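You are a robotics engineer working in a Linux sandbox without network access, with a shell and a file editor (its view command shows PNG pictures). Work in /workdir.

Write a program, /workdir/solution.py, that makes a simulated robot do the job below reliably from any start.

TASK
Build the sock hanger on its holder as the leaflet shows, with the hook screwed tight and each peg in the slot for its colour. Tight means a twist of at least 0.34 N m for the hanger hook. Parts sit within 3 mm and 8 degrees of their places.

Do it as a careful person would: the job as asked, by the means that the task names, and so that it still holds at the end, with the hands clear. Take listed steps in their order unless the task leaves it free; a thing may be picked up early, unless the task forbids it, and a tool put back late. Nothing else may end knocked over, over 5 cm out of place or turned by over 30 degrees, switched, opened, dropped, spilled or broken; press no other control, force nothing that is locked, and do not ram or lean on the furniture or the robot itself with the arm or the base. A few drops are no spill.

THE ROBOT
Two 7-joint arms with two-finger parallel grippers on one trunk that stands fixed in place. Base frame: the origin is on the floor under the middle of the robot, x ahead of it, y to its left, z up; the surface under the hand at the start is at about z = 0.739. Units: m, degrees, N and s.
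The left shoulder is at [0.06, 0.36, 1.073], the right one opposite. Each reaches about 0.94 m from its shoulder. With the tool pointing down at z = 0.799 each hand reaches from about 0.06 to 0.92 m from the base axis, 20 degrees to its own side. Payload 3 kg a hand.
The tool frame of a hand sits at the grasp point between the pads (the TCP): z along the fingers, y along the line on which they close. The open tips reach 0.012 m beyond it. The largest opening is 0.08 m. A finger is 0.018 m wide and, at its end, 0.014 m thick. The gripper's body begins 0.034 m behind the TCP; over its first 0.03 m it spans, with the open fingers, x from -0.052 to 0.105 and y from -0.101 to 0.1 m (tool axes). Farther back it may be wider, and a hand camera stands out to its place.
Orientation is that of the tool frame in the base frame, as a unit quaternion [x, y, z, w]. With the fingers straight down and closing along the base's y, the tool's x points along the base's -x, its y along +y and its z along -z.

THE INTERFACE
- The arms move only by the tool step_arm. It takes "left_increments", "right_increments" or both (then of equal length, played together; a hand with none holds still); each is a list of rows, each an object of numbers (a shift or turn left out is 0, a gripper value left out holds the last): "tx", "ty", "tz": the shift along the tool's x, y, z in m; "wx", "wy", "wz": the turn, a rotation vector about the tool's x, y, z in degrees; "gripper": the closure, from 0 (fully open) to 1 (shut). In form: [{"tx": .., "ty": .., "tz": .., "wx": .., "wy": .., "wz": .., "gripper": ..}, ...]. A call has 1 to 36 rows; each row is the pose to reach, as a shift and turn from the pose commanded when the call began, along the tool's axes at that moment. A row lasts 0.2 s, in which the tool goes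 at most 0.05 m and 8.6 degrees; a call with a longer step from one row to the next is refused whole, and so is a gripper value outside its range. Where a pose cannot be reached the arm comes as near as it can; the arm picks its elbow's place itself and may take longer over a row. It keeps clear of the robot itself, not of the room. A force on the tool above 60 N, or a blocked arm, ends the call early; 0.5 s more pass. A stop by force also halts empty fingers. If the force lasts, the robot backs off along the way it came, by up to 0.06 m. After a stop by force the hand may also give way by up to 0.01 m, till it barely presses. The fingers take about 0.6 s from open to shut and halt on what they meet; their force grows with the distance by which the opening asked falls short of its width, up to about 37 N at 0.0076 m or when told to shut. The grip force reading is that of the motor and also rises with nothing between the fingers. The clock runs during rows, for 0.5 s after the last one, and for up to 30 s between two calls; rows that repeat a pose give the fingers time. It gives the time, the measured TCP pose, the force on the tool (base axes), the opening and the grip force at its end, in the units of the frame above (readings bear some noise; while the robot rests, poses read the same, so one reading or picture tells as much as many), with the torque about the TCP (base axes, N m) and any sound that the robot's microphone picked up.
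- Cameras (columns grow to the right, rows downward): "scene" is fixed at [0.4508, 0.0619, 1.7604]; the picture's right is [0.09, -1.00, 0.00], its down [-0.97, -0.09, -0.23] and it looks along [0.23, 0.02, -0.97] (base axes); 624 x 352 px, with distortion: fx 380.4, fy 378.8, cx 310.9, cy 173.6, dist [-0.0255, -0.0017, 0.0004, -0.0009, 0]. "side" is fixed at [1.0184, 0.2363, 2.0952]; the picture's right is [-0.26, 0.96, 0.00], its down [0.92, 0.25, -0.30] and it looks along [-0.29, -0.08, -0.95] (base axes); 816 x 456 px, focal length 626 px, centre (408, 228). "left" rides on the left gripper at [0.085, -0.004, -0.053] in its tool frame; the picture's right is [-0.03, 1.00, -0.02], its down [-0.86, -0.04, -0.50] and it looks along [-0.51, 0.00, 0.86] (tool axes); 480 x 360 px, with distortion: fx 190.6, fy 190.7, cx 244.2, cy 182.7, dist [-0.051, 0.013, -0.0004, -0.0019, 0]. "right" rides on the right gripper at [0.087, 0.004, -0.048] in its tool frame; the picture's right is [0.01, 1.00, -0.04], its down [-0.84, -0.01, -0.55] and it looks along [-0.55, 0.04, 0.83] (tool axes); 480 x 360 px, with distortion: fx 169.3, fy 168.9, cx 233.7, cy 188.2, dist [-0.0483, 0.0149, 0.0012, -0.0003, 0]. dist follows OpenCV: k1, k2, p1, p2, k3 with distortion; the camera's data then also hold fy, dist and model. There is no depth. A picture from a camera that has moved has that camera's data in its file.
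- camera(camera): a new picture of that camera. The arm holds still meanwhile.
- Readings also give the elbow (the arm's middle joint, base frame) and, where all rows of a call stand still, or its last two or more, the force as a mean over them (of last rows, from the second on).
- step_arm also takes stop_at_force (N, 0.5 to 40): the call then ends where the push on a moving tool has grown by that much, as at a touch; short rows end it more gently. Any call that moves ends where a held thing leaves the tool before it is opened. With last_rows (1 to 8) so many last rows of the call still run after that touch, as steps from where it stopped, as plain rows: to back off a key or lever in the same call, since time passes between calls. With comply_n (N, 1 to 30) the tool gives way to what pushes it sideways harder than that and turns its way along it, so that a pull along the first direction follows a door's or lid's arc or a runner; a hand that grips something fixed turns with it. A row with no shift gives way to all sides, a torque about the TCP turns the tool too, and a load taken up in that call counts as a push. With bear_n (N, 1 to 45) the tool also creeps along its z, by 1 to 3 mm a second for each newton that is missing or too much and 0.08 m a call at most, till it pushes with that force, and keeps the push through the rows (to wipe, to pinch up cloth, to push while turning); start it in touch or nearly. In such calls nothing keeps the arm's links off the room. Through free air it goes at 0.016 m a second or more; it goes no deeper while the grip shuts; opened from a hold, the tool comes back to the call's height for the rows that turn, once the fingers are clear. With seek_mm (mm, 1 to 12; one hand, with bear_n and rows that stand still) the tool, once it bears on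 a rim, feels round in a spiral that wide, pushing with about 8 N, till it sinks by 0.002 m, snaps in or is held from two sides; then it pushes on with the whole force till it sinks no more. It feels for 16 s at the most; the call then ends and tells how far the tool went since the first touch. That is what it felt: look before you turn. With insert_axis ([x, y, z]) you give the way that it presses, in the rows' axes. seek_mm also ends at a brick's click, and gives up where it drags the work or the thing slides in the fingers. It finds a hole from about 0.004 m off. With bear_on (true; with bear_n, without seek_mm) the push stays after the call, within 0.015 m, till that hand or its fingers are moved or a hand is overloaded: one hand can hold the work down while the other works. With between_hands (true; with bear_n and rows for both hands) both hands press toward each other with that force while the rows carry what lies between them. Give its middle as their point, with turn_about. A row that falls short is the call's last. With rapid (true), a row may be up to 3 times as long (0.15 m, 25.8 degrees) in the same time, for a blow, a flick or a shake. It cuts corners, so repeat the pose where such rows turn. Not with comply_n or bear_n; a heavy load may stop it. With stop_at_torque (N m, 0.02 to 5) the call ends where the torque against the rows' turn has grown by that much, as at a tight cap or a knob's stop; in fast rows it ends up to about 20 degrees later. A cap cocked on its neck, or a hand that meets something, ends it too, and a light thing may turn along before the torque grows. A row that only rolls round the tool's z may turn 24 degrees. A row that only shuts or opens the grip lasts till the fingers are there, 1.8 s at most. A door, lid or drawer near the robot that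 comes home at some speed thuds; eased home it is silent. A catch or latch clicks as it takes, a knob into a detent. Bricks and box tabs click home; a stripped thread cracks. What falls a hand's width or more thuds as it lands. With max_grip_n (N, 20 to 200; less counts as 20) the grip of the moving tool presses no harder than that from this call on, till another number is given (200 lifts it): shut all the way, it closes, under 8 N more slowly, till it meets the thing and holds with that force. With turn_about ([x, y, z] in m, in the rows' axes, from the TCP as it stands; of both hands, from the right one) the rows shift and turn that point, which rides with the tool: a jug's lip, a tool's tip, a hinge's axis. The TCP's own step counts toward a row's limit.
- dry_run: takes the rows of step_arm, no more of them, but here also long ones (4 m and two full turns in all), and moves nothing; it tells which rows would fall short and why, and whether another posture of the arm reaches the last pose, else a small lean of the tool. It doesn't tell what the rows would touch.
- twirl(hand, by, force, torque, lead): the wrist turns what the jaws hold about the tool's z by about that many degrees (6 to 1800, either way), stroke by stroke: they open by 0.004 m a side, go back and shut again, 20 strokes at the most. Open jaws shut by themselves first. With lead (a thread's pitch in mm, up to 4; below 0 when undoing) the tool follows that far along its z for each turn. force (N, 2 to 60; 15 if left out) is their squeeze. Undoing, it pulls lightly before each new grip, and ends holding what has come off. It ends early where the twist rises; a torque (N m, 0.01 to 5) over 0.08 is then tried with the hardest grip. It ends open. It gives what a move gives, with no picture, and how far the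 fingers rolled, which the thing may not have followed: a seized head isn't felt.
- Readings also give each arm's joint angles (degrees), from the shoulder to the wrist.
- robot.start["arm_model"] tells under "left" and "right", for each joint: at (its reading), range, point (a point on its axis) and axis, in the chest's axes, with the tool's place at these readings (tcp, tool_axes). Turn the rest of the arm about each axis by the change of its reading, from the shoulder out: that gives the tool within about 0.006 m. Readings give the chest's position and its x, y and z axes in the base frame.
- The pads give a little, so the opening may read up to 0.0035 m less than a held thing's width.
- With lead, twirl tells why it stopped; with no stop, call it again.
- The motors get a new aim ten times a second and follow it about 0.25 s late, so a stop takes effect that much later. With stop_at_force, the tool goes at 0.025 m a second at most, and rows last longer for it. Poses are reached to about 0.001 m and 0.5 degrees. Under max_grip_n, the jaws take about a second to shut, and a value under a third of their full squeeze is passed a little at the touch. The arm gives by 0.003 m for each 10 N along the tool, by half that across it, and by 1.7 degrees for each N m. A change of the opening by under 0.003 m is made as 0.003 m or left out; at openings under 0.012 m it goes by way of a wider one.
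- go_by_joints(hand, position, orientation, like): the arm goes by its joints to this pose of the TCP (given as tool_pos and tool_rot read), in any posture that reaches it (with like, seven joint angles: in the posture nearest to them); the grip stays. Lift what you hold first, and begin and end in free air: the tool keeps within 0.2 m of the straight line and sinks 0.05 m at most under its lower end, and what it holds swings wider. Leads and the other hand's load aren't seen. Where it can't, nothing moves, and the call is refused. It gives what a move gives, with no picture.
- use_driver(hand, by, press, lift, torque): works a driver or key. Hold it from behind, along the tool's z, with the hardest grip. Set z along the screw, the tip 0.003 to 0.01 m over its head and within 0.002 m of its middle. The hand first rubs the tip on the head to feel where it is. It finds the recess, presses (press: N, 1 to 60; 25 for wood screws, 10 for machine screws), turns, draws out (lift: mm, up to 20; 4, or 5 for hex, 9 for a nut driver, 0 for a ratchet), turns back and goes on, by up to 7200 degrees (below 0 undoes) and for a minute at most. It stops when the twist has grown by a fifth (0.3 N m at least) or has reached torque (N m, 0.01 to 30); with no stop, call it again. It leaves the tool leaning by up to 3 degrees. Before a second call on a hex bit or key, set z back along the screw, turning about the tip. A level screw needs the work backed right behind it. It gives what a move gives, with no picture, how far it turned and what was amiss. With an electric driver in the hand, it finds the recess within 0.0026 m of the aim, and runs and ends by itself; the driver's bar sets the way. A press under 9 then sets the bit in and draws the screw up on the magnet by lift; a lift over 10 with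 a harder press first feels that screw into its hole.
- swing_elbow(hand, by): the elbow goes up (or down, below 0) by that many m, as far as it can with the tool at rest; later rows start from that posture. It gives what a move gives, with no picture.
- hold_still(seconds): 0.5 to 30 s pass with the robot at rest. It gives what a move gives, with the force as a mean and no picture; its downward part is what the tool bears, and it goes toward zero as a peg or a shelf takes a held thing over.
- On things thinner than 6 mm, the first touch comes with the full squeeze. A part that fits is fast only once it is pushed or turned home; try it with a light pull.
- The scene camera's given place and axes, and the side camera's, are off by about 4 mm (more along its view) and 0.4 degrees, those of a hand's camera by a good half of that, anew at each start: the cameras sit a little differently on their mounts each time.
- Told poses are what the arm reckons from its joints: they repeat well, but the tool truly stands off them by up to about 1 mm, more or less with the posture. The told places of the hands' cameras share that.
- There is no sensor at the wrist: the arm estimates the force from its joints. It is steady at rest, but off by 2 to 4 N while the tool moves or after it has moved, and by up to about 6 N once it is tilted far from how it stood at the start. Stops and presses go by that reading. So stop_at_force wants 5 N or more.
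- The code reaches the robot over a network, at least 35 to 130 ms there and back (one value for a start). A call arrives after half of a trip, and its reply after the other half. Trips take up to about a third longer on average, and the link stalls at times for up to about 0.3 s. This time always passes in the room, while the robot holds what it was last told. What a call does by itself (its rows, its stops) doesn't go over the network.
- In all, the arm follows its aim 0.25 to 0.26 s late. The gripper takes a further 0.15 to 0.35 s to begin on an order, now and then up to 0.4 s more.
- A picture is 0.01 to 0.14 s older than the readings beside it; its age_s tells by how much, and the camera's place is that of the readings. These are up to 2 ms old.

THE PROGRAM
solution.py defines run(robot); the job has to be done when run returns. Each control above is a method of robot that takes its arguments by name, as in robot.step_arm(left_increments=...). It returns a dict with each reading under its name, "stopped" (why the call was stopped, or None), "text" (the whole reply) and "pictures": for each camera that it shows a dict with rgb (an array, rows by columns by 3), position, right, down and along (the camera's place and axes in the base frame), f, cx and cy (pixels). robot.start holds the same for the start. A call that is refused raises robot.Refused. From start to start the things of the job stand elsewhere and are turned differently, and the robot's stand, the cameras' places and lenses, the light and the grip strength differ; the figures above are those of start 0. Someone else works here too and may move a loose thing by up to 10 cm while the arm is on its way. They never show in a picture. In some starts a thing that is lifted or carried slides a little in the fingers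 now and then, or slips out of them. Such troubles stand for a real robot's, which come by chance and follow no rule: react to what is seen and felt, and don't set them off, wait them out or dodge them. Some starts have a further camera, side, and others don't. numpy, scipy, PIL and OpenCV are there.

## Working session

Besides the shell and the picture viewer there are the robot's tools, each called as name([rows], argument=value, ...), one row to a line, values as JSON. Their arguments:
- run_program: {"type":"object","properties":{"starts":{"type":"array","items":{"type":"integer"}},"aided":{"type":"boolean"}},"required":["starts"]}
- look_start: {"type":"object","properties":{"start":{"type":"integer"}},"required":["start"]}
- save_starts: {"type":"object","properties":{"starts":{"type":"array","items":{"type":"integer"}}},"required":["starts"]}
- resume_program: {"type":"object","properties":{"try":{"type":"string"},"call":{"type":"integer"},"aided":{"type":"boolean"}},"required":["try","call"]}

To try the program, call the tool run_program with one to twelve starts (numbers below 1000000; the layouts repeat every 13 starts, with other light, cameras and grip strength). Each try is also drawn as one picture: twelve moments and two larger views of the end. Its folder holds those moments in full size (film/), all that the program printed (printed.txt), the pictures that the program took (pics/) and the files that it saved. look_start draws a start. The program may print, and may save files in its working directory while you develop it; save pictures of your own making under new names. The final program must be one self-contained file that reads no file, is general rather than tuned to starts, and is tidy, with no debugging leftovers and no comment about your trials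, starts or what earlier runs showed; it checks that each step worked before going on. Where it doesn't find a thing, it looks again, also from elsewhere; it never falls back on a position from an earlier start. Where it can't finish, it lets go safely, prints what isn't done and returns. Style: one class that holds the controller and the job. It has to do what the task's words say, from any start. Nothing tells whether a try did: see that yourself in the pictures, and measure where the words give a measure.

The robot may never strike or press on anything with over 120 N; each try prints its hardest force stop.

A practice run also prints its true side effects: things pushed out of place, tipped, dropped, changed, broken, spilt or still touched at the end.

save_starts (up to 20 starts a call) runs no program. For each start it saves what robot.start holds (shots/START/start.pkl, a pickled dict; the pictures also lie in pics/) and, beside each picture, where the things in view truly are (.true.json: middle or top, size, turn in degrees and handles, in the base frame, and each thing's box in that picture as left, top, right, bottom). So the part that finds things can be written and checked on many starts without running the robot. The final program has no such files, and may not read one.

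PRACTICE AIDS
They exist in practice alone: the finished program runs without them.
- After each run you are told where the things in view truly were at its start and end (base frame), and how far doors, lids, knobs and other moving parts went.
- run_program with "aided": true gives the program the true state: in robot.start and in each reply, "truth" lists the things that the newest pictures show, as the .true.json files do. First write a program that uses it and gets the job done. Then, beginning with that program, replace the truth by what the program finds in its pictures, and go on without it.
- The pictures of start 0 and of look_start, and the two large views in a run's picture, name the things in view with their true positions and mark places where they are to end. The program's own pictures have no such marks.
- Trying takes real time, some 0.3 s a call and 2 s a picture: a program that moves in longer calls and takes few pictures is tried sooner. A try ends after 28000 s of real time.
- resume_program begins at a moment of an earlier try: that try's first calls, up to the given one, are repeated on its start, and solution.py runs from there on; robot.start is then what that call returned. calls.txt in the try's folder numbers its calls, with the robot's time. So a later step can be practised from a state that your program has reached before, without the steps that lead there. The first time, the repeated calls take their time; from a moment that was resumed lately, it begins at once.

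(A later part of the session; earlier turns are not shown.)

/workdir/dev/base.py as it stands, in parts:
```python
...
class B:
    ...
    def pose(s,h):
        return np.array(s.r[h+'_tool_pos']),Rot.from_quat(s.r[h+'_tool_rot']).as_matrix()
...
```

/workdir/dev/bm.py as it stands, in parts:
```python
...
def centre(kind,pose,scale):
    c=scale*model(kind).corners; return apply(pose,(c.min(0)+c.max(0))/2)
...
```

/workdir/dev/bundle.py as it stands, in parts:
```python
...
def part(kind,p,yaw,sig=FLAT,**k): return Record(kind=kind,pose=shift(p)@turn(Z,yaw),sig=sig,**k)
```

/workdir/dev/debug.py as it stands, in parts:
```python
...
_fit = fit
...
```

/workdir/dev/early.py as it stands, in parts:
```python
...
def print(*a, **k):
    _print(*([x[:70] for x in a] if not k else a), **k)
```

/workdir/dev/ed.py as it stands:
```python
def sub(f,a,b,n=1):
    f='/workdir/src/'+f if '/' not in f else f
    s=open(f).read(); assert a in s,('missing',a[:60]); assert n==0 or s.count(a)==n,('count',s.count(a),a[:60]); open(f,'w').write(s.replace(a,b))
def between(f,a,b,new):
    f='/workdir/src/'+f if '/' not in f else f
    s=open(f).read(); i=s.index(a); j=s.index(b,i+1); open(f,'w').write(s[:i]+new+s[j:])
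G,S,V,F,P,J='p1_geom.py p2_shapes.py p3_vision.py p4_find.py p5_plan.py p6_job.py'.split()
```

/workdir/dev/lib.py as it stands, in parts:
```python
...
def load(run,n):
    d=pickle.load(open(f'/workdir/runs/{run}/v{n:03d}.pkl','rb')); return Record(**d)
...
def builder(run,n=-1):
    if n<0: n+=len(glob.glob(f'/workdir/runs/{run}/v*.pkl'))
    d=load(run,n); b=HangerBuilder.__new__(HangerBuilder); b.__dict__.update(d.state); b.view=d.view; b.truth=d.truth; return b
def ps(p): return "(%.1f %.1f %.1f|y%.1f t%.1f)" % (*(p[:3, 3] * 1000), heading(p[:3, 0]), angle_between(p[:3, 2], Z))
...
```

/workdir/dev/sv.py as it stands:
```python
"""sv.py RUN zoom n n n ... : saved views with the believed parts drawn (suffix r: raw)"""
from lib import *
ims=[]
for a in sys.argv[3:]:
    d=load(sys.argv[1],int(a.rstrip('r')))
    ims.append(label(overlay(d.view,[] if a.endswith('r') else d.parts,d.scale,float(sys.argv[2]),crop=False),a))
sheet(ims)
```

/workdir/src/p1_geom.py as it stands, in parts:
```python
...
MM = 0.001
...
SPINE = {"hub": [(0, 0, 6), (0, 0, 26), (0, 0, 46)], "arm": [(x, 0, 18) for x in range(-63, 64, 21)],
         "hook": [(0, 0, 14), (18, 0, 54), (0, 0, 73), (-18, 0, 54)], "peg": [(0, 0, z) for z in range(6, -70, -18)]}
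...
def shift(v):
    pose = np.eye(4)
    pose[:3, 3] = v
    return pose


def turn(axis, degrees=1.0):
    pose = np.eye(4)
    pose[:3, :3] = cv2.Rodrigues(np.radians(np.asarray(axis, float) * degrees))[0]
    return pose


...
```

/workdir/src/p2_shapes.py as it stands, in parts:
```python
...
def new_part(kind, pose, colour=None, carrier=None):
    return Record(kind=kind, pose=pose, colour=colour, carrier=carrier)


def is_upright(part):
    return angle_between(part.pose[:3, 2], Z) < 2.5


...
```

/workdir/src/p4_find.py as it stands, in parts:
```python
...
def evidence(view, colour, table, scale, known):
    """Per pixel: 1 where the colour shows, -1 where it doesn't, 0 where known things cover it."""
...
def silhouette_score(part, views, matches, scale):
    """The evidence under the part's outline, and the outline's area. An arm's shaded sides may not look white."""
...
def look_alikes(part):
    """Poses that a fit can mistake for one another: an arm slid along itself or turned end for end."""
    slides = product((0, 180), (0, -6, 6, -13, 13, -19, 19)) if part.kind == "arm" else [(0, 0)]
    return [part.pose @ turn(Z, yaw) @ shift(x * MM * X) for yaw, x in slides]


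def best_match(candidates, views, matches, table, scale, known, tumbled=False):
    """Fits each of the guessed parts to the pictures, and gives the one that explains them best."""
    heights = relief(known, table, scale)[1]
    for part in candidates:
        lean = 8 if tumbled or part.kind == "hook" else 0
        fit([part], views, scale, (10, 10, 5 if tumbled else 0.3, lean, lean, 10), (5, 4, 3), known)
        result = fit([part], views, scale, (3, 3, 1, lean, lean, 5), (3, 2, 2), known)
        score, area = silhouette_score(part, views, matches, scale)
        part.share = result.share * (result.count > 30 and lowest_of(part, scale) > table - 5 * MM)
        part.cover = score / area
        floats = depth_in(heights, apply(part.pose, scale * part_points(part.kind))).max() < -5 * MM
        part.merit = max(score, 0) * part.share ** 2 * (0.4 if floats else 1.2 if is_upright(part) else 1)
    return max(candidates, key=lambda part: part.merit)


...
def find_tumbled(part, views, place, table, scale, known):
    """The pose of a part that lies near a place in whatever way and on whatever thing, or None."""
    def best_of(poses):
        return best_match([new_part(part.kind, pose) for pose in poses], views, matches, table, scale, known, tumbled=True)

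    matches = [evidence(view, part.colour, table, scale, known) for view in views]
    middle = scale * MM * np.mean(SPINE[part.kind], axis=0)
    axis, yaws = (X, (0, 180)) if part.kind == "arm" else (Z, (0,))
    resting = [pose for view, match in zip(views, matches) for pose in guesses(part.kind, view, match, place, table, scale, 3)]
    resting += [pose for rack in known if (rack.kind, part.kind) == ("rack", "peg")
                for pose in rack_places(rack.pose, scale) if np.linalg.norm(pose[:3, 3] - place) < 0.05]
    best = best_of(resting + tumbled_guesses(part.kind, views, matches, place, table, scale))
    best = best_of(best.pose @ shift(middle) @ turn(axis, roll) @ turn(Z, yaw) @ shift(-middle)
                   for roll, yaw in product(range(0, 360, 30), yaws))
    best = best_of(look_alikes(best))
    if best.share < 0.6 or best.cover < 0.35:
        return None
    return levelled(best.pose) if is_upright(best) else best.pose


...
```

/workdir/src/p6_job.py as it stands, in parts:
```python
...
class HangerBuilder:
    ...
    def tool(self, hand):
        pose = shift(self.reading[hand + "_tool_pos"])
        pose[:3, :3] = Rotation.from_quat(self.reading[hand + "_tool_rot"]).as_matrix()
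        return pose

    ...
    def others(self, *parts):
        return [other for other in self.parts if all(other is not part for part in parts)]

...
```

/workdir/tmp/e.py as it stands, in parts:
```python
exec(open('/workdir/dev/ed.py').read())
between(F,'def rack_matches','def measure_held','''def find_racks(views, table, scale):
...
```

```bash
cd /workdir/dev; cat > t74.py <<'E'
from lib import *
run='033_start74'
def variants(p,scale):
    m=scale*MM*np.mean(SPINE['arm'],axis=0)*(0,0,1)
    return [p@shift(m)@turn(X,r)@turn(Z,y)@shift(-m) for r in (0,180) for y in (0,180)]
for ns,nb in (((72,73,74),75),((89,),89),((90,),90),((91,),91),((92,),92),((99,100,101),102),((103,),103),((104,),104),((105,),105)):
    b=builder(run,nb); V=[load(run,n).view for n in ns]
    tcp=V[-1].tool[:3,3]
    arm=min([p for p in b.parts if p.kind=='arm'],key=lambda p:np.linalg.norm((p.pose[:3,3]-tcp)[:2]))
    known=b.others(arm)
    M=[evidence(v,'white',b.table,b.scale,known) for v in V]
    C=[new_part('arm',p) for p in variants(arm.pose,b.scale)]
    best_match(C,V,M,b.table,b.scale,known,True)
    print(ns)
    for c in C: print('  ',ps(c.pose),'share %.2f cover %.2f merit %.0f'%(c.share,c.cover,c.merit), '%.0f'%silhouette_score(c,V,M,b.scale)[0])
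E
OMP_NUM_THREADS=1 python t74.py
```

```text
(72, 73, 74)
   (612.7 -147.4 741.2|y41.1 t90.0) share 0.68 cover 0.69 merit 3835 8319
   (612.9 -147.2 741.1|y-138.9 t89.7) share 0.56 cover 0.68 merit 2558 8272
   (589.7 -121.0 741.0|y41.1 t89.7) share 0.76 cover 0.76 merit 5706 9852
   (589.5 -121.0 741.2|y-138.9 t90.2) share 0.56 cover 0.74 merit 3008 9619
(89,)
   (612.2 -147.6 745.7|y41.1 t89.3) share 0.65 cover 0.74 merit 810 1893
   (612.1 -147.9 747.5|y-139.0 t90.5) share 0.79 cover 0.70 merit 1150 1836
   (590.2 -121.2 741.8|y41.1 t86.8) share 0.75 cover 0.92 merit 1453 2609
   (587.5 -123.2 744.4|y-138.9 t88.1) share 0.74 cover 0.83 merit 1316 2412
(90,)
   (705.4 -468.7 742.7|y89.8 t89.4) share 0.88 cover 0.81 merit 1407 1807
   (705.6 -466.7 744.7|y-90.2 t90.1) share 0.00 cover 0.80 merit 0 1814
   (670.7 -469.5 740.8|y89.8 t87.9) share 0.82 cover 0.97 merit 1689 2496
   (670.6 -470.9 743.0|y-90.2 t88.2) share 0.77 cover 0.93 merit 1426 2429
(91,)
   (756.2 -536.9 799.1|y-125.0 t89.0) share 0.85 cover 0.90 merit 4973 6828
   (757.7 -537.1 799.7|y54.6 t89.6) share 0.50 cover 0.84 merit 1373 5418
   (739.0 -566.9 799.7|y-123.0 t91.5) share 0.89 cover 0.90 merit 5535 7042
   (739.4 -566.7 800.0|y45.7 t90.3) share 0.42 cover 0.86 merit 1118 6469
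(92,)
   (641.4 -149.4 816.9|y-140.4 t1.4) share 0.84 cover 0.91 merit 2099 7382
   (640.0 -150.4 817.2|y39.6 t1.9) share 0.50 cover 0.86 merit 1866 6220
   (640.7 -149.3 851.7|y-140.4 t178.7) share 0.84 cover 0.91 merit 2411 8494
   (639.9 -149.7 851.3|y39.6 t178.5) share 0.43 cover 0.85 merit 493 6547
(99, 100, 101)
   (642.7 -147.2 791.2|y-140.8 t6.2) share 0.91 cover 0.93 merit 8443 10152
   (641.2 -148.4 791.0|y39.2 t6.1) share 0.53 cover 0.88 merit 2569 9282
   (639.7 -149.4 826.0|y-140.8 t173.8) share 0.87 cover 0.93 merit 8278 10849
   (639.2 -149.7 826.0|y39.2 t174.0) share 0.52 cover 0.89 merit 2642 9643
(103,)
   (642.2 -147.3 791.2|y-140.9 t5.8) share 0.95 cover 0.94 merit 3915 4373
   (642.9 -148.3 791.1|y39.1 t7.1) share 0.52 cover 0.90 merit 1054 3838
   (639.9 -149.6 825.7|y-140.9 t174.4) share 0.91 cover 0.94 merit 3686 4477
   (638.8 -149.7 824.7|y39.1 t173.1) share 0.55 cover 0.90 merit 1136 3793
(104,)
   (640.2 -149.9 818.3|y-141.1 t1.5) share 0.73 cover 0.92 merit 2126 9897
   (640.6 -150.0 816.7|y39.2 t2.4) share 0.53 cover 0.90 merit 3029 8959
   (640.5 -149.0 852.8|y-140.9 t179.4) share 0.86 cover 0.90 merit 3190 10680
   (638.9 -149.8 852.5|y39.0 t178.5) share 0.48 cover 0.87 merit 845 9049
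(105,)
   (641.8 -148.4 792.6|y-141.2 t4.2) share 0.70 cover 0.93 merit 2227 4536
   (643.0 -149.1 793.5|y38.9 t6.8) share 0.54 cover 0.89 merit 1160 3966
   (640.6 -149.5 827.5|y-140.9 t177.0) share 0.73 cover 0.92 merit 2398 4544
   (639.9 -148.3 829.6|y38.6 t176.5) share 0.45 cover 0.86 merit 778 3911
```

```bash
cd /workdir/dev; cat bm2; ls; cat $(grep -o '[a-z0-9_]*\.py' bm2 | sort -u); sed -n 75,90p ../src/p1*.py
```

```text
#!/bin/bash
cd /workdir/dev; export OMP_NUM_THREADS=1
timeout 560 python3 bm.py 0 2 $1 > /tmp/a.txt 2>&1 & timeout 560 python3 bm.py 1 2 $1 > /tmp/b.txt 2>&1; wait; cat /tmp/a.txt /tmp/b.txt | sort
base.py
bd.py
bm.py
bm2
bundle.py
c1.py
cam.py
debug.py
drop.py
dry.py
e1.py
e2.py
e3.py
e4.py
early.py
ed.py
fin.py
fk.py
h1.py
h2.py
h3.py
h4.py
h5.py
h6.py
h7.py
h8.py
h9.py
lg
lib.py
ln
m1.py
m2.py
m3.py
m4.py
mc.py
mont.py
ortho.py
pp.py
rs.py
sb.py
setsize.py
sim.py
slips.py
spin.py
sq.py
sqlog
st
sv.py
t1.py
t2.py
t3.py
t4.py
t5.py
t74.py
tl.py
tr.py
tw.py
u1.py
u2.py
u3.py
u4.py
u5.py
u6.py
u7.py
x.py
y.py
yaws.py
"""bm.py PART NPARTS [kinds] : benchmark of find_tumbled on logged searches (variant code in /tmp/var.py)"""
from lib import *
import lib,re
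def cases():
  for run in sorted(sum([glob.glob('/workdir/runs/%s*'%p) for p in ('020','023','024','025','026')],[])):
    run=run.split('/')[-1]; t=open(f'/workdir/runs/{run}/log.txt').read().split('\n')
    for n,l in enumerate(t):
        m=re.match(r'\s*search (\w+)/(\w+)\((\S+) (\S+) ',l)
        if not m: continue
        pics=[];places=[]
        for k in t[n+1:]:
            k=k.strip()
            if k.startswith('=search') or k.startswith('take_note'): break
            if k.startswith('PIC'): pics.append(int(k.split()[1]))
            mm=re.match(r'look_at \[(.*?)\] 0.16 -110',k)
            if mm: places.append((np.float64(mm[1].split()),len(pics)))
        for place,i in places:
            b=builder(run,pics[i+1])
            T=[x for x in b.truth or [] if m[1] in x['name'] and np.linalg.norm(x['centre']-place)<.075 and all(np.linalg.norm(centre(p.kind,p.pose,b.scale)-x['centre'])>.012 for p in b.parts if p.kind==m[1])]
            if len(T)==1: yield run,n+1,m[1],m[2],pics[i:i+3],place,T[0]
def centre(kind,pose,scale):
    c=scale*model(kind).corners; return apply(pose,(c.min(0)+c.max(0))/2)
if not os.path.exists('/tmp/cases.pkl'): pickle.dump(list(cases()),open('/tmp/cases.pkl','wb'))
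C=pickle.load(open('/tmp/cases.pkl','rb'))
if __name__=='__main__':
    if os.path.exists('/tmp/var.py'): exec(open('/tmp/var.py').read(),vars(lib))
    C=[c for c in C if len(sys.argv)<4 or c[2] in sys.argv[3]][int(sys.argv[1])::int(sys.argv[2])]; good=0; t0=time.time()
    for run,n,kind,colour,pics,place,T in C:
        b=builder(run,pics[1]); V=[load(run,i).view for i in pics]
        p=lib.find_tumbled(new_part(kind,None,colour),V,place,b.table,b.scale,b.parts)
        if p is None: print(run,n,kind,pics[0],'NONE',T['tilt'],flush=True); continue
        d=1000*np.linalg.norm(centre(kind,p,b.scale)-T['centre']); a=abs(angle_between(p[:3,2],Z)-T['tilt'])
        y=abs(wrapped(heading(p[:3,0])-T['yaw'])) if kind=='arm' and abs(p[2,0])<.8 and 'yaw' in T else 0
        if d>(9 if kind=='hook' else 5) or a>8 or y>15: print(run,n,kind,pics[0],'WRONG %.1f %.0f %.0f'%(d,a,y),T['tilt'],flush=True)
        else: good+=1
    print(good,len(C),(time.time()-t0)/len(C))
    sheet_width=405.0, sheet_height=330.0, sheet_lean=30.0,
)
MIDDLE = {"hub": (0, 0, 19), "arm": (0, 0, 16), "hook": (0, 0, 16), "peg": (0, 0, -18)}
SYMMETRY = {"hub": 4, "arm": 1, "hook": 1, "peg": 2, "holder": 4, "rack": 2}
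SPINE = {"hub": [(0, 0, 6), (0, 0, 26), (0, 0, 46)], "arm": [(x, 0, 18) for x in range(-63, 64, 21)],
         "hook": [(0, 0, 14), (18, 0, 54), (0, 0, 73), (-18, 0, 54)], "peg": [(0, 0, z) for z in range(6, -70, -18)]}
PLAN_VIEW = MM * np.array([0, -150, 62])
PEG_TINTS = {"red": (0.7, -0.3, -0.4), "yellow": (0.4, 0.25, -0.65), "blue": (-0.4, 0.03, 0.37)}


# ---------------------------------------------------------------------------- geometry

def unit(v):
    v = np.asarray(v, float)
    return v / np.maximum(np.linalg.norm(v, axis=-1, keepdims=True), 1e-12)
```

```bash
cd /workdir/dev; sed -i "s/('020','023','024','025','026')/('020','023','024','025','026','033')/" bm.py; rm -f /tmp/cases.pkl /tmp/var.py; OMP_NUM_THREADS=1 python bm.py 0 1000 peg; time ./bm2 arm
```

```text
1 1 2.6639914512634277
020_start10 122 arm 17 WRONG 2.1 15 0 86
020_start7 492 arm 59 NONE 92
020_start9 384 arm 38 NONE 0
033_start73 1494 arm 149 WRONG 5.9 19 180 90
033_start74 1101 arm 99 WRONG 13.1 168 0 174
033_start74 622 arm 64 NONE 90
033_start74 622 arm 72 WRONG 13.2 0 0 90
45 50 7.767712082862854
48 50 7.964261512756348
real	6m38.630s
user	12m55.288s
sys	0m4.728s
```

```bash
cd /workdir/dev; cat > t75.py <<'E'
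from bm import *
import lib
want=[('020_start10',17),('020_start7',59),('020_start9',38),('033_start73',149),('033_start74',99),('033_start74',64),('033_start74',72)]
_bm=lib.best_match; _fit=lib.fit
def fit(body,*a,**k):
    r=_fit(body,*a,**k); body[0].count=r.count; return r
lib.fit=fit
def bmx(C,*a,**k):
    r=_bm(C,*a,**k)
    for c in sorted(C,key=lambda c:-c.merit)[:4]:
        print('     ',ps(c.pose),'share %.2f n%d cover %.2f merit %.0f err %.1f'%(c.share,c.count,c.cover,c.merit,1000*np.linalg.norm(centre('arm',c.pose,b.scale)-T['centre'])))
    print()
    return r
lib.best_match=bmx
for run,n,kind,colour,pics,place,T in C:
    if (run,pics[0]) not in want: continue
    b=builder(run,pics[1]); V=[load(run,i).view for i in pics]
    print(run,pics,T['tilt'],T.get('yaw'),T['centre'],place)
    p=lib.find_tumbled(new_part(kind,None,colour),V,place,b.table,b.scale,b.parts)
E
OMP_NUM_THREADS=1 python t75.py
```

```text
020_start10 [17, 18, 19] 86 -86.0 [0.811, 0.004, 0.764] [0.808  0.05   0.7519]
      (819.6 5.5 761.0|y-86.2 t69.6) share 0.64 n383 cover 0.83 merit 3999 err 2.3
      (785.9 1.7 773.4|y-86.3 t109.5) share 0.64 n406 cover 0.77 merit 3399 err 15.5
      (819.7 5.4 761.2|y93.6 t69.9) share 0.61 n359 cover 0.83 merit 3356 err 2.2
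      (820.0 4.1 759.8|y-85.8 t73.5) share 0.55 n329 cover 0.84 merit 2949 err 2.3

      (819.9 5.1 761.5|y-86.2 t70.8) share 0.69 n414 cover 0.84 merit 4717 err 2.1
      (785.8 1.8 773.4|y-86.4 t109.2) share 0.63 n396 cover 0.77 merit 3379 err 15.6
      (819.9 5.1 761.3|y93.7 t70.5) share 0.61 n359 cover 0.83 merit 3368 err 2.1
      (785.9 0.8 773.3|y93.6 t109.5) share 0.57 n360 cover 0.79 merit 2755 err 15.6

      (820.0 4.8 761.5|y-86.2 t71.0) share 0.69 n417 cover 0.84 merit 4742 err 2.1
      (820.2 0.9 761.2|y-86.3 t70.8) share 0.66 n401 cover 0.81 merit 4070 err 4.5
      (820.7 -7.3 760.3|y93.6 t70.6) share 0.64 n375 cover 0.77 merit 3433 err 12.4
      (819.5 11.6 762.0|y-86.4 t70.8) share 0.64 n380 cover 0.77 merit 3424 err 7.1

020_start7 [59, 60, 61] 92 164.0 [0.689, 0.55, 0.802] [0.7    0.548  0.7386]
      (710.7 558.5 803.8|y23.1 t92.0) share 0.43 n264 cover 0.74 merit 2679 err 12.3
      (678.6 547.5 802.1|y59.1 t89.6) share 0.38 n246 cover 0.76 merit 2139 err 0.6
      (711.6 546.1 802.4|y100.4 t89.6) share 0.34 n199 cover 0.81 merit 1929 err 12.2
      (694.1 565.2 802.6|y-7.7 t89.7) share 0.34 n204 cover 0.78 merit 1789 err 7.0

      (677.8 546.4 802.7|y39.6 t88.4) share 0.46 n295 cover 0.76 merit 3293 err 1.2
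      (711.4 557.7 804.0|y36.0 t91.3) share 0.46 n281 cover 0.74 merit 3025 err 12.7
      (711.2 548.8 803.8|y-154.7 t91.4) share 0.36 n231 cover 0.79 merit 2140 err 11.4
      (711.3 548.4 804.1|y20.9 t91.4) share 0.35 n217 cover 0.81 merit 2121 err 11.5

      (678.1 546.5 803.0|y55.9 t88.9) share 0.46 n295 cover 0.76 merit 3282 err 1.2
      (677.9 546.3 802.4|y-139.3 t88.4) share 0.34 n225 cover 0.71 merit 1690 err 0.9
      (678.2 546.5 808.7|y55.7 t89.1) share 0.43 n256 cover 0.75 merit 1039 err 6.9
      (677.9 546.5 816.3|y-127.7 t88.9) share 0.40 n237 cover 0.75 merit 817 err 14.5

020_start9 [38, 39, 40] 0 42.0 [0.602, -0.145, 0.742] [ 0.568  -0.178   0.7371]
      (627.5 -129.9 750.9|y-138.1 t174.9) share 0.50 n262 cover 0.58 merit 840 err 30.0
      (619.7 -135.8 751.3|y42.2 t172.4) share 0.42 n251 cover 0.52 merit 530 err 20.3
      (613.6 -133.7 730.6|y41.7 t11.6) share 0.29 n195 cover 0.52 merit 311 err 16.3
      (576.3 -223.5 798.6|y-2.7 t86.4) share 0.26 n146 cover 0.40 merit 301 err 102.1

      (627.1 -129.2 750.8|y-138.5 t173.2) share 0.49 n254 cover 0.59 merit 799 err 30.0
      (627.3 -129.9 751.2|y42.0 t174.8) share 0.43 n240 cover 0.53 merit 525 err 29.7
      (621.8 -123.8 749.1|y-137.9 t145.9) share 0.00 n243 cover 0.59 merit 0 err 29.2
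      (622.0 -122.7 748.5|y41.9 t143.2) share 0.00 n246 cover 0.55 merit 0 err 30.0

      (626.9 -128.8 750.6|y-139.0 t172.7) share 0.50 n261 cover 0.60 merit 863 err 30.1
      (637.0 -119.1 750.9|y40.5 t170.9) share 0.47 n236 cover 0.62 merit 731 err 43.5
      (613.0 -141.0 751.0|y42.4 t170.8) share 0.41 n252 cover 0.60 merit 634 err 12.6
      (616.8 -137.0 750.6|y-138.8 t171.0) share 0.39 n231 cover 0.62 merit 596 err 17.6

033_start73 [149, 150, 151] 90 145.0 [0.625, 0.419, 0.759] [0.574  0.452  0.7561]
      (612.3 402.7 756.6|y144.9 t71.4) share 0.61 n354 cover 0.67 merit 1785 err 10.2
      (628.8 427.2 768.3|y142.8 t90.9) share 0.51 n344 cover 0.73 merit 1722 err 9.6
      (632.4 421.6 756.8|y144.8 t53.1) share 0.46 n287 cover 0.61 merit 1148 err 7.0
      (624.5 418.6 749.3|y144.7 t14.7) share 0.50 n301 cover 0.50 merit 1078 err 3.6

      (631.3 430.5 767.7|y-35.1 t108.7) share 0.66 n430 cover 0.65 merit 2200 err 5.9
      (612.5 402.8 756.3|y-35.1 t70.9) share 0.66 n400 cover 0.69 merit 2112 err 10.0
      (631.1 430.6 767.9|y144.8 t108.9) share 0.60 n387 cover 0.66 merit 1812 err 6.1
      (612.3 402.7 756.6|y144.9 t71.3) share 0.61 n351 cover 0.68 merit 1768 err 10.2

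      (631.3 430.6 767.7|y-35.1 t108.6) share 0.66 n428 cover 0.65 merit 2184 err 5.9
      (626.8 433.7 767.6|y-35.2 t108.2) share 0.64 n411 cover 0.60 merit 1927 err 9.0
      (636.3 427.0 767.6|y144.9 t108.2) share 0.62 n394 cover 0.66 merit 1847 err 7.3
      (627.1 433.5 768.0|y144.8 t109.1) share 0.60 n394 cover 0.62 merit 1770 err 8.9

033_start74 [64, 65, 66] 90 41.0 [0.597, -0.129, 0.741] [ 0.556  -0.172   0.7366]
      (475.9 -144.3 801.9|y-66.2 t105.8) share 0.16 n75 cover 0.89 merit 555 err 132.9
      (475.1 -138.9 794.4|y-88.2 t133.8) share 0.18 n103 cover 0.85 merit 554 err 128.7
      (493.6 -116.0 778.7|y-90.1 t66.8) share 0.18 n88 cover 0.85 merit 472 err 120.9
      (494.7 -134.2 797.1|y-91.1 t111.2) share 0.16 n80 cover 0.75 merit 368 err 122.4

      (476.7 -144.7 801.9|y117.8 t104.2) share 0.18 n81 cover 0.91 merit 663 err 132.9
      (467.8 -141.2 798.9|y-68.3 t100.8) share 0.18 n88 cover 0.83 merit 634 err 134.9
      (475.9 -144.2 801.5|y-63.4 t104.2) share 0.16 n75 cover 0.90 merit 595 err 132.8
      (488.0 -114.1 791.6|y112.9 t79.7) share 0.17 n78 cover 0.85 merit 581 err 126.8

      (476.1 -144.3 801.7|y-61.7 t103.4) share 0.20 n91 cover 0.91 merit 878 err 132.9
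      (476.8 -145.1 802.0|y119.9 t103.3) share 0.18 n79 cover 0.92 merit 643 err 133.1
      (476.1 -143.8 807.4|y118.7 t103.9) share 0.17 n70 cover 0.82 merit 551 err 136.1
      (475.4 -143.0 806.4|y-62.8 t104.0) share 0.16 n72 cover 0.81 merit 498 err 135.6

033_start74 [72, 73, 74] 90 41.0 [0.597, -0.129, 0.741] [ 0.64   -0.094   0.7366]
      (618.4 -142.4 741.1|y41.2 t89.7) share 0.58 n410 cover 0.65 merit 2536 err 15.0
      (619.4 -141.5 741.0|y-138.9 t89.6) share 0.57 n398 cover 0.64 merit 2362 err 15.7
      (588.8 -125.0 740.4|y41.5 t76.5) share 0.50 n333 cover 0.69 merit 1994 err 4.7
      (600.3 -111.5 741.4|y41.2 t90.7) share 0.50 n355 cover 0.61 merit 1722 err 14.0

      (618.7 -142.1 741.1|y41.1 t89.7) share 0.59 n421 cover 0.65 merit 2657 err 15.3
      (595.8 -115.5 741.2|y41.2 t90.1) share 0.57 n419 cover 0.67 merit 2642 err 8.0
      (595.5 -115.7 741.4|y-138.9 t90.6) share 0.55 n387 cover 0.67 merit 2524 err 7.7
      (618.3 -142.5 741.1|y-138.9 t89.8) share 0.53 n369 cover 0.64 merit 2098 err 15.0

      (612.8 -147.4 741.1|y41.1 t90.0) share 0.69 n486 cover 0.69 merit 3967 err 13.2
      (608.7 -150.9 741.1|y41.1 t89.9) share 0.58 n412 cover 0.68 merit 2772 err 14.3
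      (614.3 -146.0 741.1|y-138.9 t89.7) share 0.57 n397 cover 0.67 merit 2659 err 13.3
      (608.9 -150.7 741.1|y-139.0 t89.8) share 0.56 n399 cover 0.67 merit 2590 err 14.2

033_start74 [99, 100, 101] 174 -141.0 [0.64, -0.149, 0.815] [ 0.646  -0.142   0.8066]
      (639.7 -149.4 825.9|y-140.9 t174.1) share 0.90 n754 cover 0.93 merit 8772 err 0.7
      (642.6 -147.2 791.2|y-140.8 t6.2) share 0.91 n635 cover 0.93 merit 8499 err 13.1
      (642.7 -147.2 791.2|y-140.8 t6.2) share 0.91 n633 cover 0.93 merit 8470 err 13.1
      (640.3 -150.2 826.0|y-140.8 t173.1) share 0.67 n556 cover 0.93 merit 4809 err 0.9

      (642.7 -147.2 791.2|y-140.8 t6.2) share 0.91 n632 cover 0.93 merit 8443 err 13.1
      (639.7 -149.4 826.0|y-140.8 t173.8) share 0.87 n732 cover 0.93 merit 8276 err 0.7
      (641.0 -148.5 791.0|y39.2 t6.1) share 0.56 n389 cover 0.88 merit 2958 err 13.1
      (634.8 -142.4 824.1|y-141.1 t149.1) share 0.54 n351 cover 0.93 merit 2859 err 3.0

      (642.7 -147.2 791.2|y-140.8 t6.2) share 0.91 n632 cover 0.93 merit 8443 err 13.1
      (628.3 -158.9 789.2|y39.2 t6.2) share 0.82 n602 cover 0.86 merit 6150 err 22.2
      (652.6 -139.0 792.6|y39.1 t6.1) share 0.80 n542 cover 0.89 merit 5700 err 18.8
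      (637.8 -151.1 790.5|y-140.8 t6.1) share 0.74 n509 cover 0.90 merit 5339 err 14.2
```

```bash
cd /workdir/dev; python - <<'E'
exec(open('/workdir/dev/ed.py').read())
sub(F,'''    best = best_of(best.pose @ shift(middle) @ turn(axis, roll) @ turn(Z, yaw) @ shift(-middle)
                   for roll, yaw in product(range(0, 360, 30), yaws))
    best = best_of(look_alikes(best))
''','''    for step in (30, 90):
        best = best_of(best.pose @ shift(middle) @ turn(axis, roll) @ turn(Z, yaw) @ shift(-middle)
                       for roll, yaw in product(range(0, 360, step), yaws))
        best = best_of(look_alikes(best))
''')
sub(F,'''        part.merit = max(score, 0) * part.share ** 2 * (0.4 if floats else 1.2 if is_upright(part) else 1)
''','''        likelihood = 0.4 if floats else 1.2 if is_upright(part) else 1
        part.merit = max(score, 0) * part.share * (result.count if tumbled else part.share) * likelihood
''')
E
sed -i 's/timeout 560/timeout 2400/g' bm2; time ./bm2
```

```text
020_start10 122 arm 17 WRONG 2.2 15 0 86
020_start7 492 arm 59 NONE 92
020_start9 384 arm 38 NONE 0
033_start73 1494 arm 149 NONE 90
033_start74 622 arm 64 NONE 90
60 65 7.860125934160672
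65 65 7.990073710221511
real	8m39.739s
user	16m55.488s
sys	0m7.322s
```

```bash
cd /workdir; dev/ln 033_start70 630 1100 200 | grep -v "^ #\|^ travel\|look_at\|refit ho\|refit hub" | head -90
```

```text
 DROP arm white
 =deliver False 
 search arm/white(801.1 55.8 832.7|y43.3 t0.2)
 PIC 62 left
 PIC 63 left
 PIC 64 left
 PIC 65 left
 PIC 66 right
 overview 0
 PIC 67 right
 PIC 68 right
 PIC 69 left
 PIC 70 left
 PIC 71 left
 =overview [view67,view68,view69,view70,view71] 
 PIC 72 left
 PIC 73 left
 PIC 74 right
 PIC 75 right
 PIC 76 right
 PIC 77 right
 PIC 78 left
 PIC 79 left
 PIC 80 left
 take_note arm/white(815.6 325.2 746.5|y-178.0 t0.0) view80
 =search True cpu35.5
 inspect
 PIC 81 left
 refit arm 0.97 n223 /8 d [-0.3 -0.8 -0. ] [ 0. -0. -0.] (688.2 58.8 812.7|y133.0 t0.0) TRUE d[-0.2 0.2 0.4] y133.0 t0
 refit arm 0.98 n223 /8 d [-0.3 -0.6 -0. ] [ 0. -0. -0.1] (684.1 -52.3 812.7|y-137.5 t0.0) TRUE d[-0.1 0.3 0.4] y-137.0 t0
=advance None cpu43.6
advance [4]
 =next_move move[4.8 left arm/white(815.6 325.2 746.5|y-178.0 t0.0) grip(-19.3 0.0 26.3|y-0.0 t180.0) end(799.7 55.6 812.7|y43.5 t0.0) final=arm 1] cpu6.7
 PIC 82 left
 refit arm 1.00 n174 /14 d [ 0.1 -0.5 0. ] [ 0. -0. -0.1] (815.7 324.7 746.5|y-178.0 t0.0) TRUE d[-0.7 0.3 0.6] y-178.0 t0
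 PIC 83 left
 held arm 0.92 n133 /1 d [-0.1 -0.3 -0.5] [-0.1 0.1 0.1] (799.5 55.9 832.3|y43.6 t0.3) TRUE d[0.4 0.1 1.8] y44.0 t0
 =aim (785.7 42.5 839.5|y43.4 t179.9) 
 work_in left (785.7 42.5 839.5|y43.4 t179.9)
 bear_down left (785.7 42.5 839.5|y43.4 t179.9) 0
 =bear_down False 
 =press True 
 =work_in True 
 =insert True 
 =deliver True 
 PIC 84 left
 height_in_place arm/white(799.5 56.1 810.9|y43.6 t0.3) arm 1 view84
 refit arm 0.99 n172 /1 d [0.1 0.8 0.8] [ 0.5 0.1 -0. ] (799.6 56.9 811.6|y43.5 t0.2) TRUE d[ 0.4 -0.8 1.5] y44.0 t0
 =height_in_place -0.001055 
 =sits True 
=advance None cpu7.5
advance [4]
 =next_move None cpu6.3
 make_room [arm/white(822.8 25.4 772.1|y-126.0 t177.4)]
 =make_room None cpu2.2
 search arm/white(822.8 25.4 772.1|y-126.0 t177.4)
 PIC 85 left
 PIC 86 right
 PIC 87 left
 PIC 88 left
 PIC 89 left
 take_note arm/white(822.9 25.0 771.5|y-126.3 t176.5) view89
 =search True cpu11.1
=advance None cpu19.5
advance [4]
 =next_move None cpu6.2
 make_room [arm/white(822.9 25.0 771.5|y-126.3 t176.5)]
 =make_room None cpu2.1
 search arm/white(822.9 25.0 771.5|y-126.3 t176.5)
 PIC 90 left
 PIC 91 right
 PIC 92 left
 PIC 93 left
 PIC 94 left
 take_note arm/white(823.1 25.4 772.5|y-126.2 t176.5) view94
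 =search True cpu11.0
=advance None cpu19.3
advance [4]
 =next_move None cpu6.2
 make_room [arm/white(823.1 25.4 772.5|y-126.2 t176.5)]
 =make_room None cpu2.1
 search arm/white(823.1 25.4 772.5|y-126.2 t176.5)
 PIC 95 left
 PIC 96 right
 PIC 97 left
 PIC 98 left
 PIC 99 left
 take_note arm/white(823.2 25.1 772.1|y-126.3 t176.0) view99
 =search True cpu11.5
=advance None cpu19.8
```

```bash
cd /workdir/dev; rm -f ../tmp/a.png; OMP_NUM_THREADS=1 python sv.py 033_start70 1.1 85r 87r 89r; grep -n "take_note\|next_move " ../runs/033_start70/log.txt | cut -c1-190 | head -30; cat sim.py
```

```text
89:  next_move [hub]
90:  =next_move move[1.4 left hub/teal(625.1 166.2 746.8|y47.1 t0.0) grip(0.0 13.5 26.5|y90.0 t180.0) end(741.3 2.2 796.1|y43.3 t0.0) final=hub] 
153:  next_move [4]
154:  =next_move move[4.3 left arm/white(788.3 279.1 746.8|y-0.5 t0.0) grip(24.2 0.0 20.8|y180.0 t180.0) end(682.8 -51.6 812.7|y-136.9 t0.0) final=arm 3] cpu2.3
217:        take_note arm/white(701.7 262.4 746.3|y-0.4 t0.0) view25
232:  next_move [4]
233:  =next_move move[3.8 left arm/white(741.9 128.4 746.8|y-78.2 t0.0) grip(-33.9 0.0 22.2|y180.0 t170.0) end(795.3 -56.2 812.7|y-46.6 t0.0) final=arm 4] cpu2.8
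303:      take_note arm/white(822.8 25.4 772.1|y-126.0 t177.4) view32
318:  next_move [4]
319:  =next_move move[0.0 left arm/white(701.7 262.4 746.3|y-0.4 t0.0) grip(-19.3 0.0 20.8|y180.0 t180.0) end(683.3 -52.3 812.7|y-137.0 t0.0) final=arm 3] cpu6.3
480:      take_note arm/white(695.7 263.2 746.4|y7.7 t0.0) view53
494:  next_move [4]
495:  =next_move move[0.0 left arm/white(695.7 263.2 746.4|y7.7 t0.0) grip(-19.3 0.0 20.8|y180.0 t180.0) end(683.6 -52.5 812.7|y-137.0 t0.0) final=arm 3] cpu6.7
551:  next_move [3]
552:  =next_move move[0.0 left arm/white(651.2 345.3 746.8|y61.6 t0.0) grip(-19.3 0.0 20.8|y-0.0 t180.0) end(688.2 60.1 812.7|y133.1 t0.0) final=arm 2] cpu6.7
606:  next_move [arm 1,arm 4]
607:  =next_move move[5.2 left arm/white(821.7 326.0 746.8|y-177.8 t0.0) grip(-4.8 0.0 26.3|y-0.0 t180.0) end(800.2 55.6 812.7|y43.1 t0.0) final=arm 1] cpu6.7
767:      take_note arm/white(815.6 325.2 746.5|y-178.0 t0.0) view80
783:  next_move [arm 1,arm 4]
784:  =next_move move[4.8 left arm/white(815.6 325.2 746.5|y-178.0 t0.0) grip(-19.3 0.0 26.3|y-0.0 t180.0) end(799.7 55.6 812.7|y43.5 t0.0) final=arm 1] cpu6.7
839:  next_move [arm 4]
840:  =next_move None cpu6.3
881:    take_note arm/white(822.9 25.0 771.5|y-126.3 t176.5) view89
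885:  next_move [arm 4]
886:  =next_move None cpu6.2
926:    take_note arm/white(823.1 25.4 772.5|y-126.2 t176.5) view94
930:  next_move [arm 4]
931:  =next_move None cpu6.2
971:    take_note arm/white(823.2 25.1 772.1|y-126.3 t176.0) view99
975:  next_move [arm 4]
"""teleport simulation of the planner: sim.py STEPS RUN... | sim.py STEPS rand FIRST COUNT"""
from lib import *
def prepared(run):
    N=len(glob.glob(f'/workdir/runs/{run}/v*.pkl'))
    for n in range(13,N):
        b=builder(run,n)
        if b.ground is not None: break
    b.ground=table_top(b.parts,b.holder.pose[:3,3],b.scale)
    return b
def random_layout(seed):
    r=np.random.default_rng(seed); U=r.uniform
    b=HangerBuilder.__new__(HangerBuilder); b.table=U(.728,.75); b.scale=U(.96,1.04); b.failed_moves=[]; b.lost=[]
    F=shift((U(.69,.75),U(-.11,.17),b.table))@turn(Z,U(-8,8))
    b.holder=new_part('holder',F@turn(Z,45+U(-8,8)))
    b.leaflet=new_part('leaflet',F@shift((U(.19,.3),U(0,.1),0))@turn(Z,U(-4,4))@turn(Y,30))
    b.parts=[b.holder,b.leaflet]
    def free(p,m=1):
        pts=apply(p.pose,b.scale*part_points(p.kind)); return depth_in(relief(b.parts,b.table,b.scale)[m],pts).max()<0.5*MM
    for dx,yaw in ((.11,U(-35,35)),(-.09,U(-15,15))):
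        for k in range(99):
            p=new_part('rack',F@shift((dx+U(-.03,.03),U(-.29,-.19),0))@turn(Z,90+yaw))
            if free(p): break
        b.parts+=[p]+[new_part('peg',pl,c,p) for pl,c in zip(rack_places(p.pose,b.scale),r.permutation(list(PEG_TINTS)*2))]
    for kind in ['hub','hook']+['arm']*4:
        rest=[x for x in rests(kind) if (x[2,2]>.999 if kind!='hook' else abs(x[2,0])>.9)]
        while True:
            p=new_part(kind,F@shift((U(-.19,.2),U(-.09,.44),0))@turn(Z,U(0,360))@scaled(rest[r.integers(len(rest))],b.scale),'white' if kind=='arm' else 'teal')
            if free(p,0) and apply(inverse(F)@p.pose,part_points(kind))[:,0].min()>-.21 and np.linalg.norm(middle_of(p,1)[:2]-SHOULDER[:2])<0.87: break
        b.parts.append(p)
    b.ground=np.zeros(np.int32(cells_of(AREA[1])),np.uint8)
    cv2.fillConvexPoly(b.ground,cv2.convexHull(np.int32(cells_of(apply(F,[(x,y,0) for x in (-.17,.3) for y in (-.58,.58)]))[:,::-1])),1)
    return b
def play(b,last=3,verbose=True):
    steps=b.lay_out(['yellow','blue','red']); b.seats=sum(steps,[]); out=[]; t=time.time(); ok=True
    for seats in steps[:last]:
        for _ in range(12):
            empty=[s for s in seats if s.part is None]
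            if not empty: break
            m=b.next_move(empty)
            if m is None: break
            w=b.way_out(m.part,b.others(m.part)); m.part.pose=pose_of(m.place); m.part.carrier=None
            if m.place.on is not None:
                m.place.part=m.part
                if m.part.kind=='peg': m.part.carrier=m.place.on.part
            out.append('%s%s%s%.0f%s'%(m.part.kind[:2],m.hand[0].upper(),'~' if m.rough else '',m.cost,('' if hasattr(m.place,'name') else '>')+('x' if w.any() else '')))
        if any(s.part is None for s in seats):
            ok=False; out.append('FAIL '+' '.join(ps(p.pose) for p in b.others(*[s.part for s in b.seats]) if p.kind in ('hub','arm','hook'))); break
    print(' '.join(out),'[%.0fs]'%(time.time()-t),flush=True); return ok
def topview(b,extra=(),tool=None,opening=0.03,t=''):
    h=relief(b.parts+list(extra),b.table,b.scale)[0]-b.table
    im=cv2.applyColorMap(np.uint8(np.clip(h/0.12,0,1)*255),cv2.COLORMAP_TURBO)[...,::-1].copy(); im[h<1e-3]=40; im[(h<1e-3)&(b.ground==0)]=0
    for s in (1,-1):
        for r in (796,880): cv2.circle(im,tuple(np.int32(cells_of(SHOULDER*(1,s,1))[::-1]).tolist()),r,(90,90,160))
    if tool is not None:
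        p,sp,_=hand_points(); p=apply(tool,p+np.outer(sp*opening,Y))
        for c in np.int32(cells_of(p)): cv2.circle(im,(int(c[1]),int(c[0])),1,(255,255,255),-1)
    return label(cv2.resize(im[60:660][::-1,::-1],None,fx=.27,fy=.27,interpolation=cv2.INTER_AREA),t)
if __name__=='__main__':
    if sys.argv[2]=='rand':
        for s in range(int(sys.argv[3]),int(sys.argv[3])+int(sys.argv[4])):
            print(s,end=' '); play(random_layout(s),int(sys.argv[1]))
    else:
        for run in sys.argv[2:]:
            print(run[-7:],end=' '); play(prepared(run),int(sys.argv[1]))
```

View /workdir/tmp/a.png

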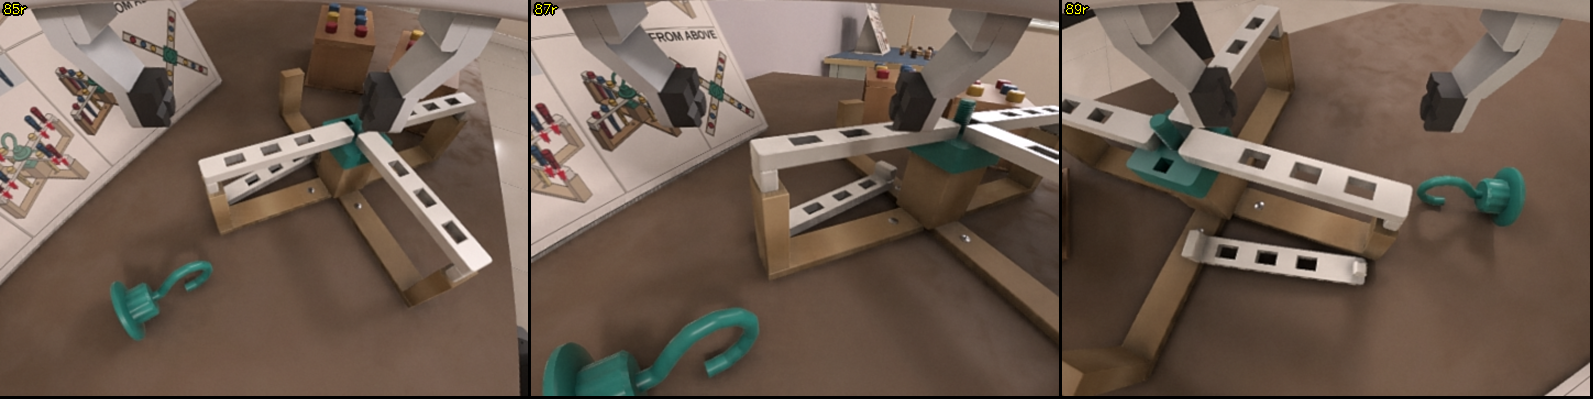

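```bash
cd /workdir; dev/ln 033_start71 680 712 200 | grep -v "look_at\|refit ho\|refit hub"; echo ------; dev/ln 033_start88 365 395 200 | grep -v "look_at\|refit ho\|refit hub"; echo -----;  dev/ln 033_start72 775 1400 180 | grep -v "^ #\|^ travel\|look_at\|refit ho\|refit hub\|PIC\|overview" | head -70
```

```text
 refit arm 0.99 n165 /14 d [-0.3 0.2 0. ] [0. 0. 0.] (562.6 301.3 735.0|y97.3 t0.0) TRUE d[ 0.4 0.7 -0.6] y97.0 t0
 #226 l 1r g37 [565.5 280.5 817.8] F [-0.3, 0.3, 1.2] Tz -0.01 w36.3/0 t472 
 #227 l 2r [564.3 280.1 796.8] F [-0.1, 0.8, 1.4] Tz -0.02 w36.3/0 t473 
 #228 l 8r {'saf': 9} [565.9 280.8 757.5] F [0.1, 0.5, 2.7] Tz 0.0 w36.3/0 t475 
 #229 l 1r g0 [565.4 281. 757.6] F [0.5, 0.3, 2.4] Tz 0.0 w20.7/54 t477 
 #230 l 3r [564.5 280.9 782.6] F [0.6, -0.2, -0.1] Tz -0.06 w20.7/54 t478 
 travel left (674.2 18.2 847.6|y-134.5 t180.0)
 #231 l 11r g35 [610.1 173. 888.3] F [0.1, 1.6, 1.1] Tz -0.11 w34.7/0 t480 {'heard': 'thud'}
 DROP arm white
 #232 l 1r g0 [610.1 172.6 888.6] F [-0.4, 2.0, 0.2] Tz -0.1 w0.0/41 t482 
 #233 l 15r [674.5 18. 847.3] F [0.8, -0.3, 1.0] Tz 0.0 w0.0/42 t485 
 =deliver False 
 #234 l 1r g0 [674.3 18. 847.4] F [1.3, -0.2, 1.0] Tz 0.0 w0.0/41 t486 
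 #235 l 1r g37 [674.4 18. 847.5] F [1.2, -0.1, 0.9] Tz 0.0 w37.1/0 t487 
 #236 l 4r [674. 18.5 892.2] F [0.9, 0.8, -1.7] Tz -0.07 w37.1/0 t489 
 search arm/white(659.9 3.4 825.2|y-134.4 t0.2)
 travel left (637.7 64.5 944.8|y110.0 t180.0) 0.08
 #237 l 15r g80 [637.2 64.8 943.9] F [0.1, 0.3, 0.4] Tz -0.07 w80.0/0 t492 
 PIC 52 left
------
 #114 r 11r {'saf': 12} [596.8 112.7 833.7] F [0.6, 0.1, 0.9] Tz 0.12 w80.0/0 t272 
 PIC 32 right
 refit arm 0.97 n171 /14 d [ 0. -0.5 0. ] [-0. 0. -0.] (622.6 110.8 747.0|y177.5 t0.0) TRUE d[-0.6 0.2 -0.4] y177.0 t0
 #116 r 1r g36 [597. 112.6 834. ] F [0.7, 0.1, 0.8] Tz 0.11 w36.0/0 t274 
 #117 r 1r [596.8 111.9 814.6] F [-0.2, 0.3, 0.3] Tz 0.0 w36.0/0 t275 
 #118 r 9r {'saf': 9} [597.4 112.2 774.4] F [-1.5, -0.6, 0.7] Tz 0.02 w36.0/0 t278 
 #119 r 1r g0 [597.6 111.9 774.4] F [-1.0, -0.1, 1.0] Tz -0.06 w20.5/35 t279 
 #120 r 3r [598.1 111.5 799.1] F [-0.4, 0.0, 0.2] Tz -0.08 w20.5/35 t280 
 travel right (805.0 -115.1 863.4|y131.2 t180.0)
 #121 r 11r g34 [647.5 56.8 903.9] F [-0.4, -0.1, 0.4] Tz -0.06 w34.6/0 t283 {'heard': 'thud'}
 DROP arm white
 #122 r 1r g0 [647.8 56.9 904.1] F [0.6, -0.3, -0.4] Tz -0.01 w0.0/28 t284 
 #123 r 20r [776.7 -83.1 904.4] F [0.5, -0.1, -0.1] Tz 0.02 w0.0/28 t289 
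 #124 r 7r [ 805.2 -114.9 864. ] F [-1.9, 0.3, 0.5] Tz -0.03 w0.0/27 t291 
 =deliver False 
 #125 r 1r g0 [ 805.2 -114.9 863.5] F [-1.1, 0.8, -0.4] Tz -0.04 w0.0/27 t292 
 #126 r 1r g36 [ 805.2 -114.9 863.6] F [-1.2, 0.7, -0.4] Tz -0.05 w36.0/0 t293 
 #127 r 4r [ 804.8 -115.1 908.3] F [-0.7, -0.5, -0.9] Tz -0.08 w36.0/0 t294 
 search arm/white(788.5 -96.0 836.3|y-48.7 t0.0)
-----
 DROP arm white
 =deliver False 
 search arm/white(690.6 53.5 818.3|y-128.8 t0.3)
 =search False cpu67.4
 inspect
 refit arm 0.93 n200 /8 d [1.1 1. 0. ] [-0. -0. -0.1] (791.6 180.1 799.2|y51.5 t0.0) TRUE d[ 0.4 -0.1 -0.3] y52.0 t0
 refit arm 0.95 n174 /8 d [ 0.9 0.4 -0. ] [ 0. 0. -0.1] (803.4 67.1 799.2|y-38.9 t0.0) TRUE d[ 0.6 -1.1 -0.3] y-39.0 t0
=advance None cpu70.9
advance [4]
 =next_move move[21.4 left arm/white(629.2 314.1 754.4|y-71.0 t179.0) grip(-34.4 -0.0 6.8|y180.0 t15.0) end(630.0 324.3 801.5|y90.0 t90.0) final=station] cpu2.1
 refit arm 0.91 n185 /14 d [ 0.9 -0.2 -0.1] [-0.8 1.3 -0.1] (630.1 313.9 754.3|y-71.1 t179.4) TRUE d[0. 0.2 0.8] y-71.0 t180
 =aim (630.0 331.0 835.9|y90.0 t105.0) 
 bear_down left (630.0 331.0 835.9|y90.0 t105.0) 0
 =bear_down False 
 =press True 
 =insert True 
 =deliver True 
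=advance None cpu2.6
advance [4]
 =next_move move[7.5 left arm/white(630.0 324.3 801.5|y90.0 t90.0) grip(-34.4 0.0 23.5|y-0.0 t160.0) end(679.2 168.1 799.2|y140.8 t0.0) final=arm 2] 
 refit arm 0.97 n106 /1 d [-0.1 -1.2 0.3] [ 0.7 0. -0.2] (629.9 323.0 801.7|y93.9 t89.3) TRUE d[0. 0.9 0.1] y90.0 t90
 held arm 0.94 n150 /1 d [ 0.9 -0.3 -2. ] [-2.4 -2.9 -0.1] (680.1 167.5 817.3|y140.5 t3.8) TRUE d[0.5 0. 1.6] y141.0 t4
 held arm 0.94 n152 /1 d [ 0.1 0. -0.1] [0. 0. 0.] (679.7 168.5 819.3|y139.9 t0.5) TRUE d[ 0.4 -0.5 0.6] y140.0 t0
 =aim (705.1 144.9 822.6|y142.1 t156.3) 
 work_in left (705.1 144.9 822.6|y142.1 t156.3)
 bear_down left (705.1 144.9 822.6|y142.1 t156.3) 0
 =bear_down False 
 =press True 
 =work_in True 
 =insert True 
 =deliver True 
 height_in_place arm/white(678.1 166.4 798.0|y142.4 t0.0) arm 2 view103
 refit arm 0.92 n153 /1 d [-0.2 0. 0.1] [-0.1 -0.1 -0.1] (677.9 166.4 798.1|y142.3 t0.1) TRUE d[ 0.1 -0.4 0.8] y142.0 t0
 =height_in_place -0.001146 
 =sits True 
advance [4]
 make_room []
 search arm/white(741.5 117.1 732.2|y51.6 t0.0)
```

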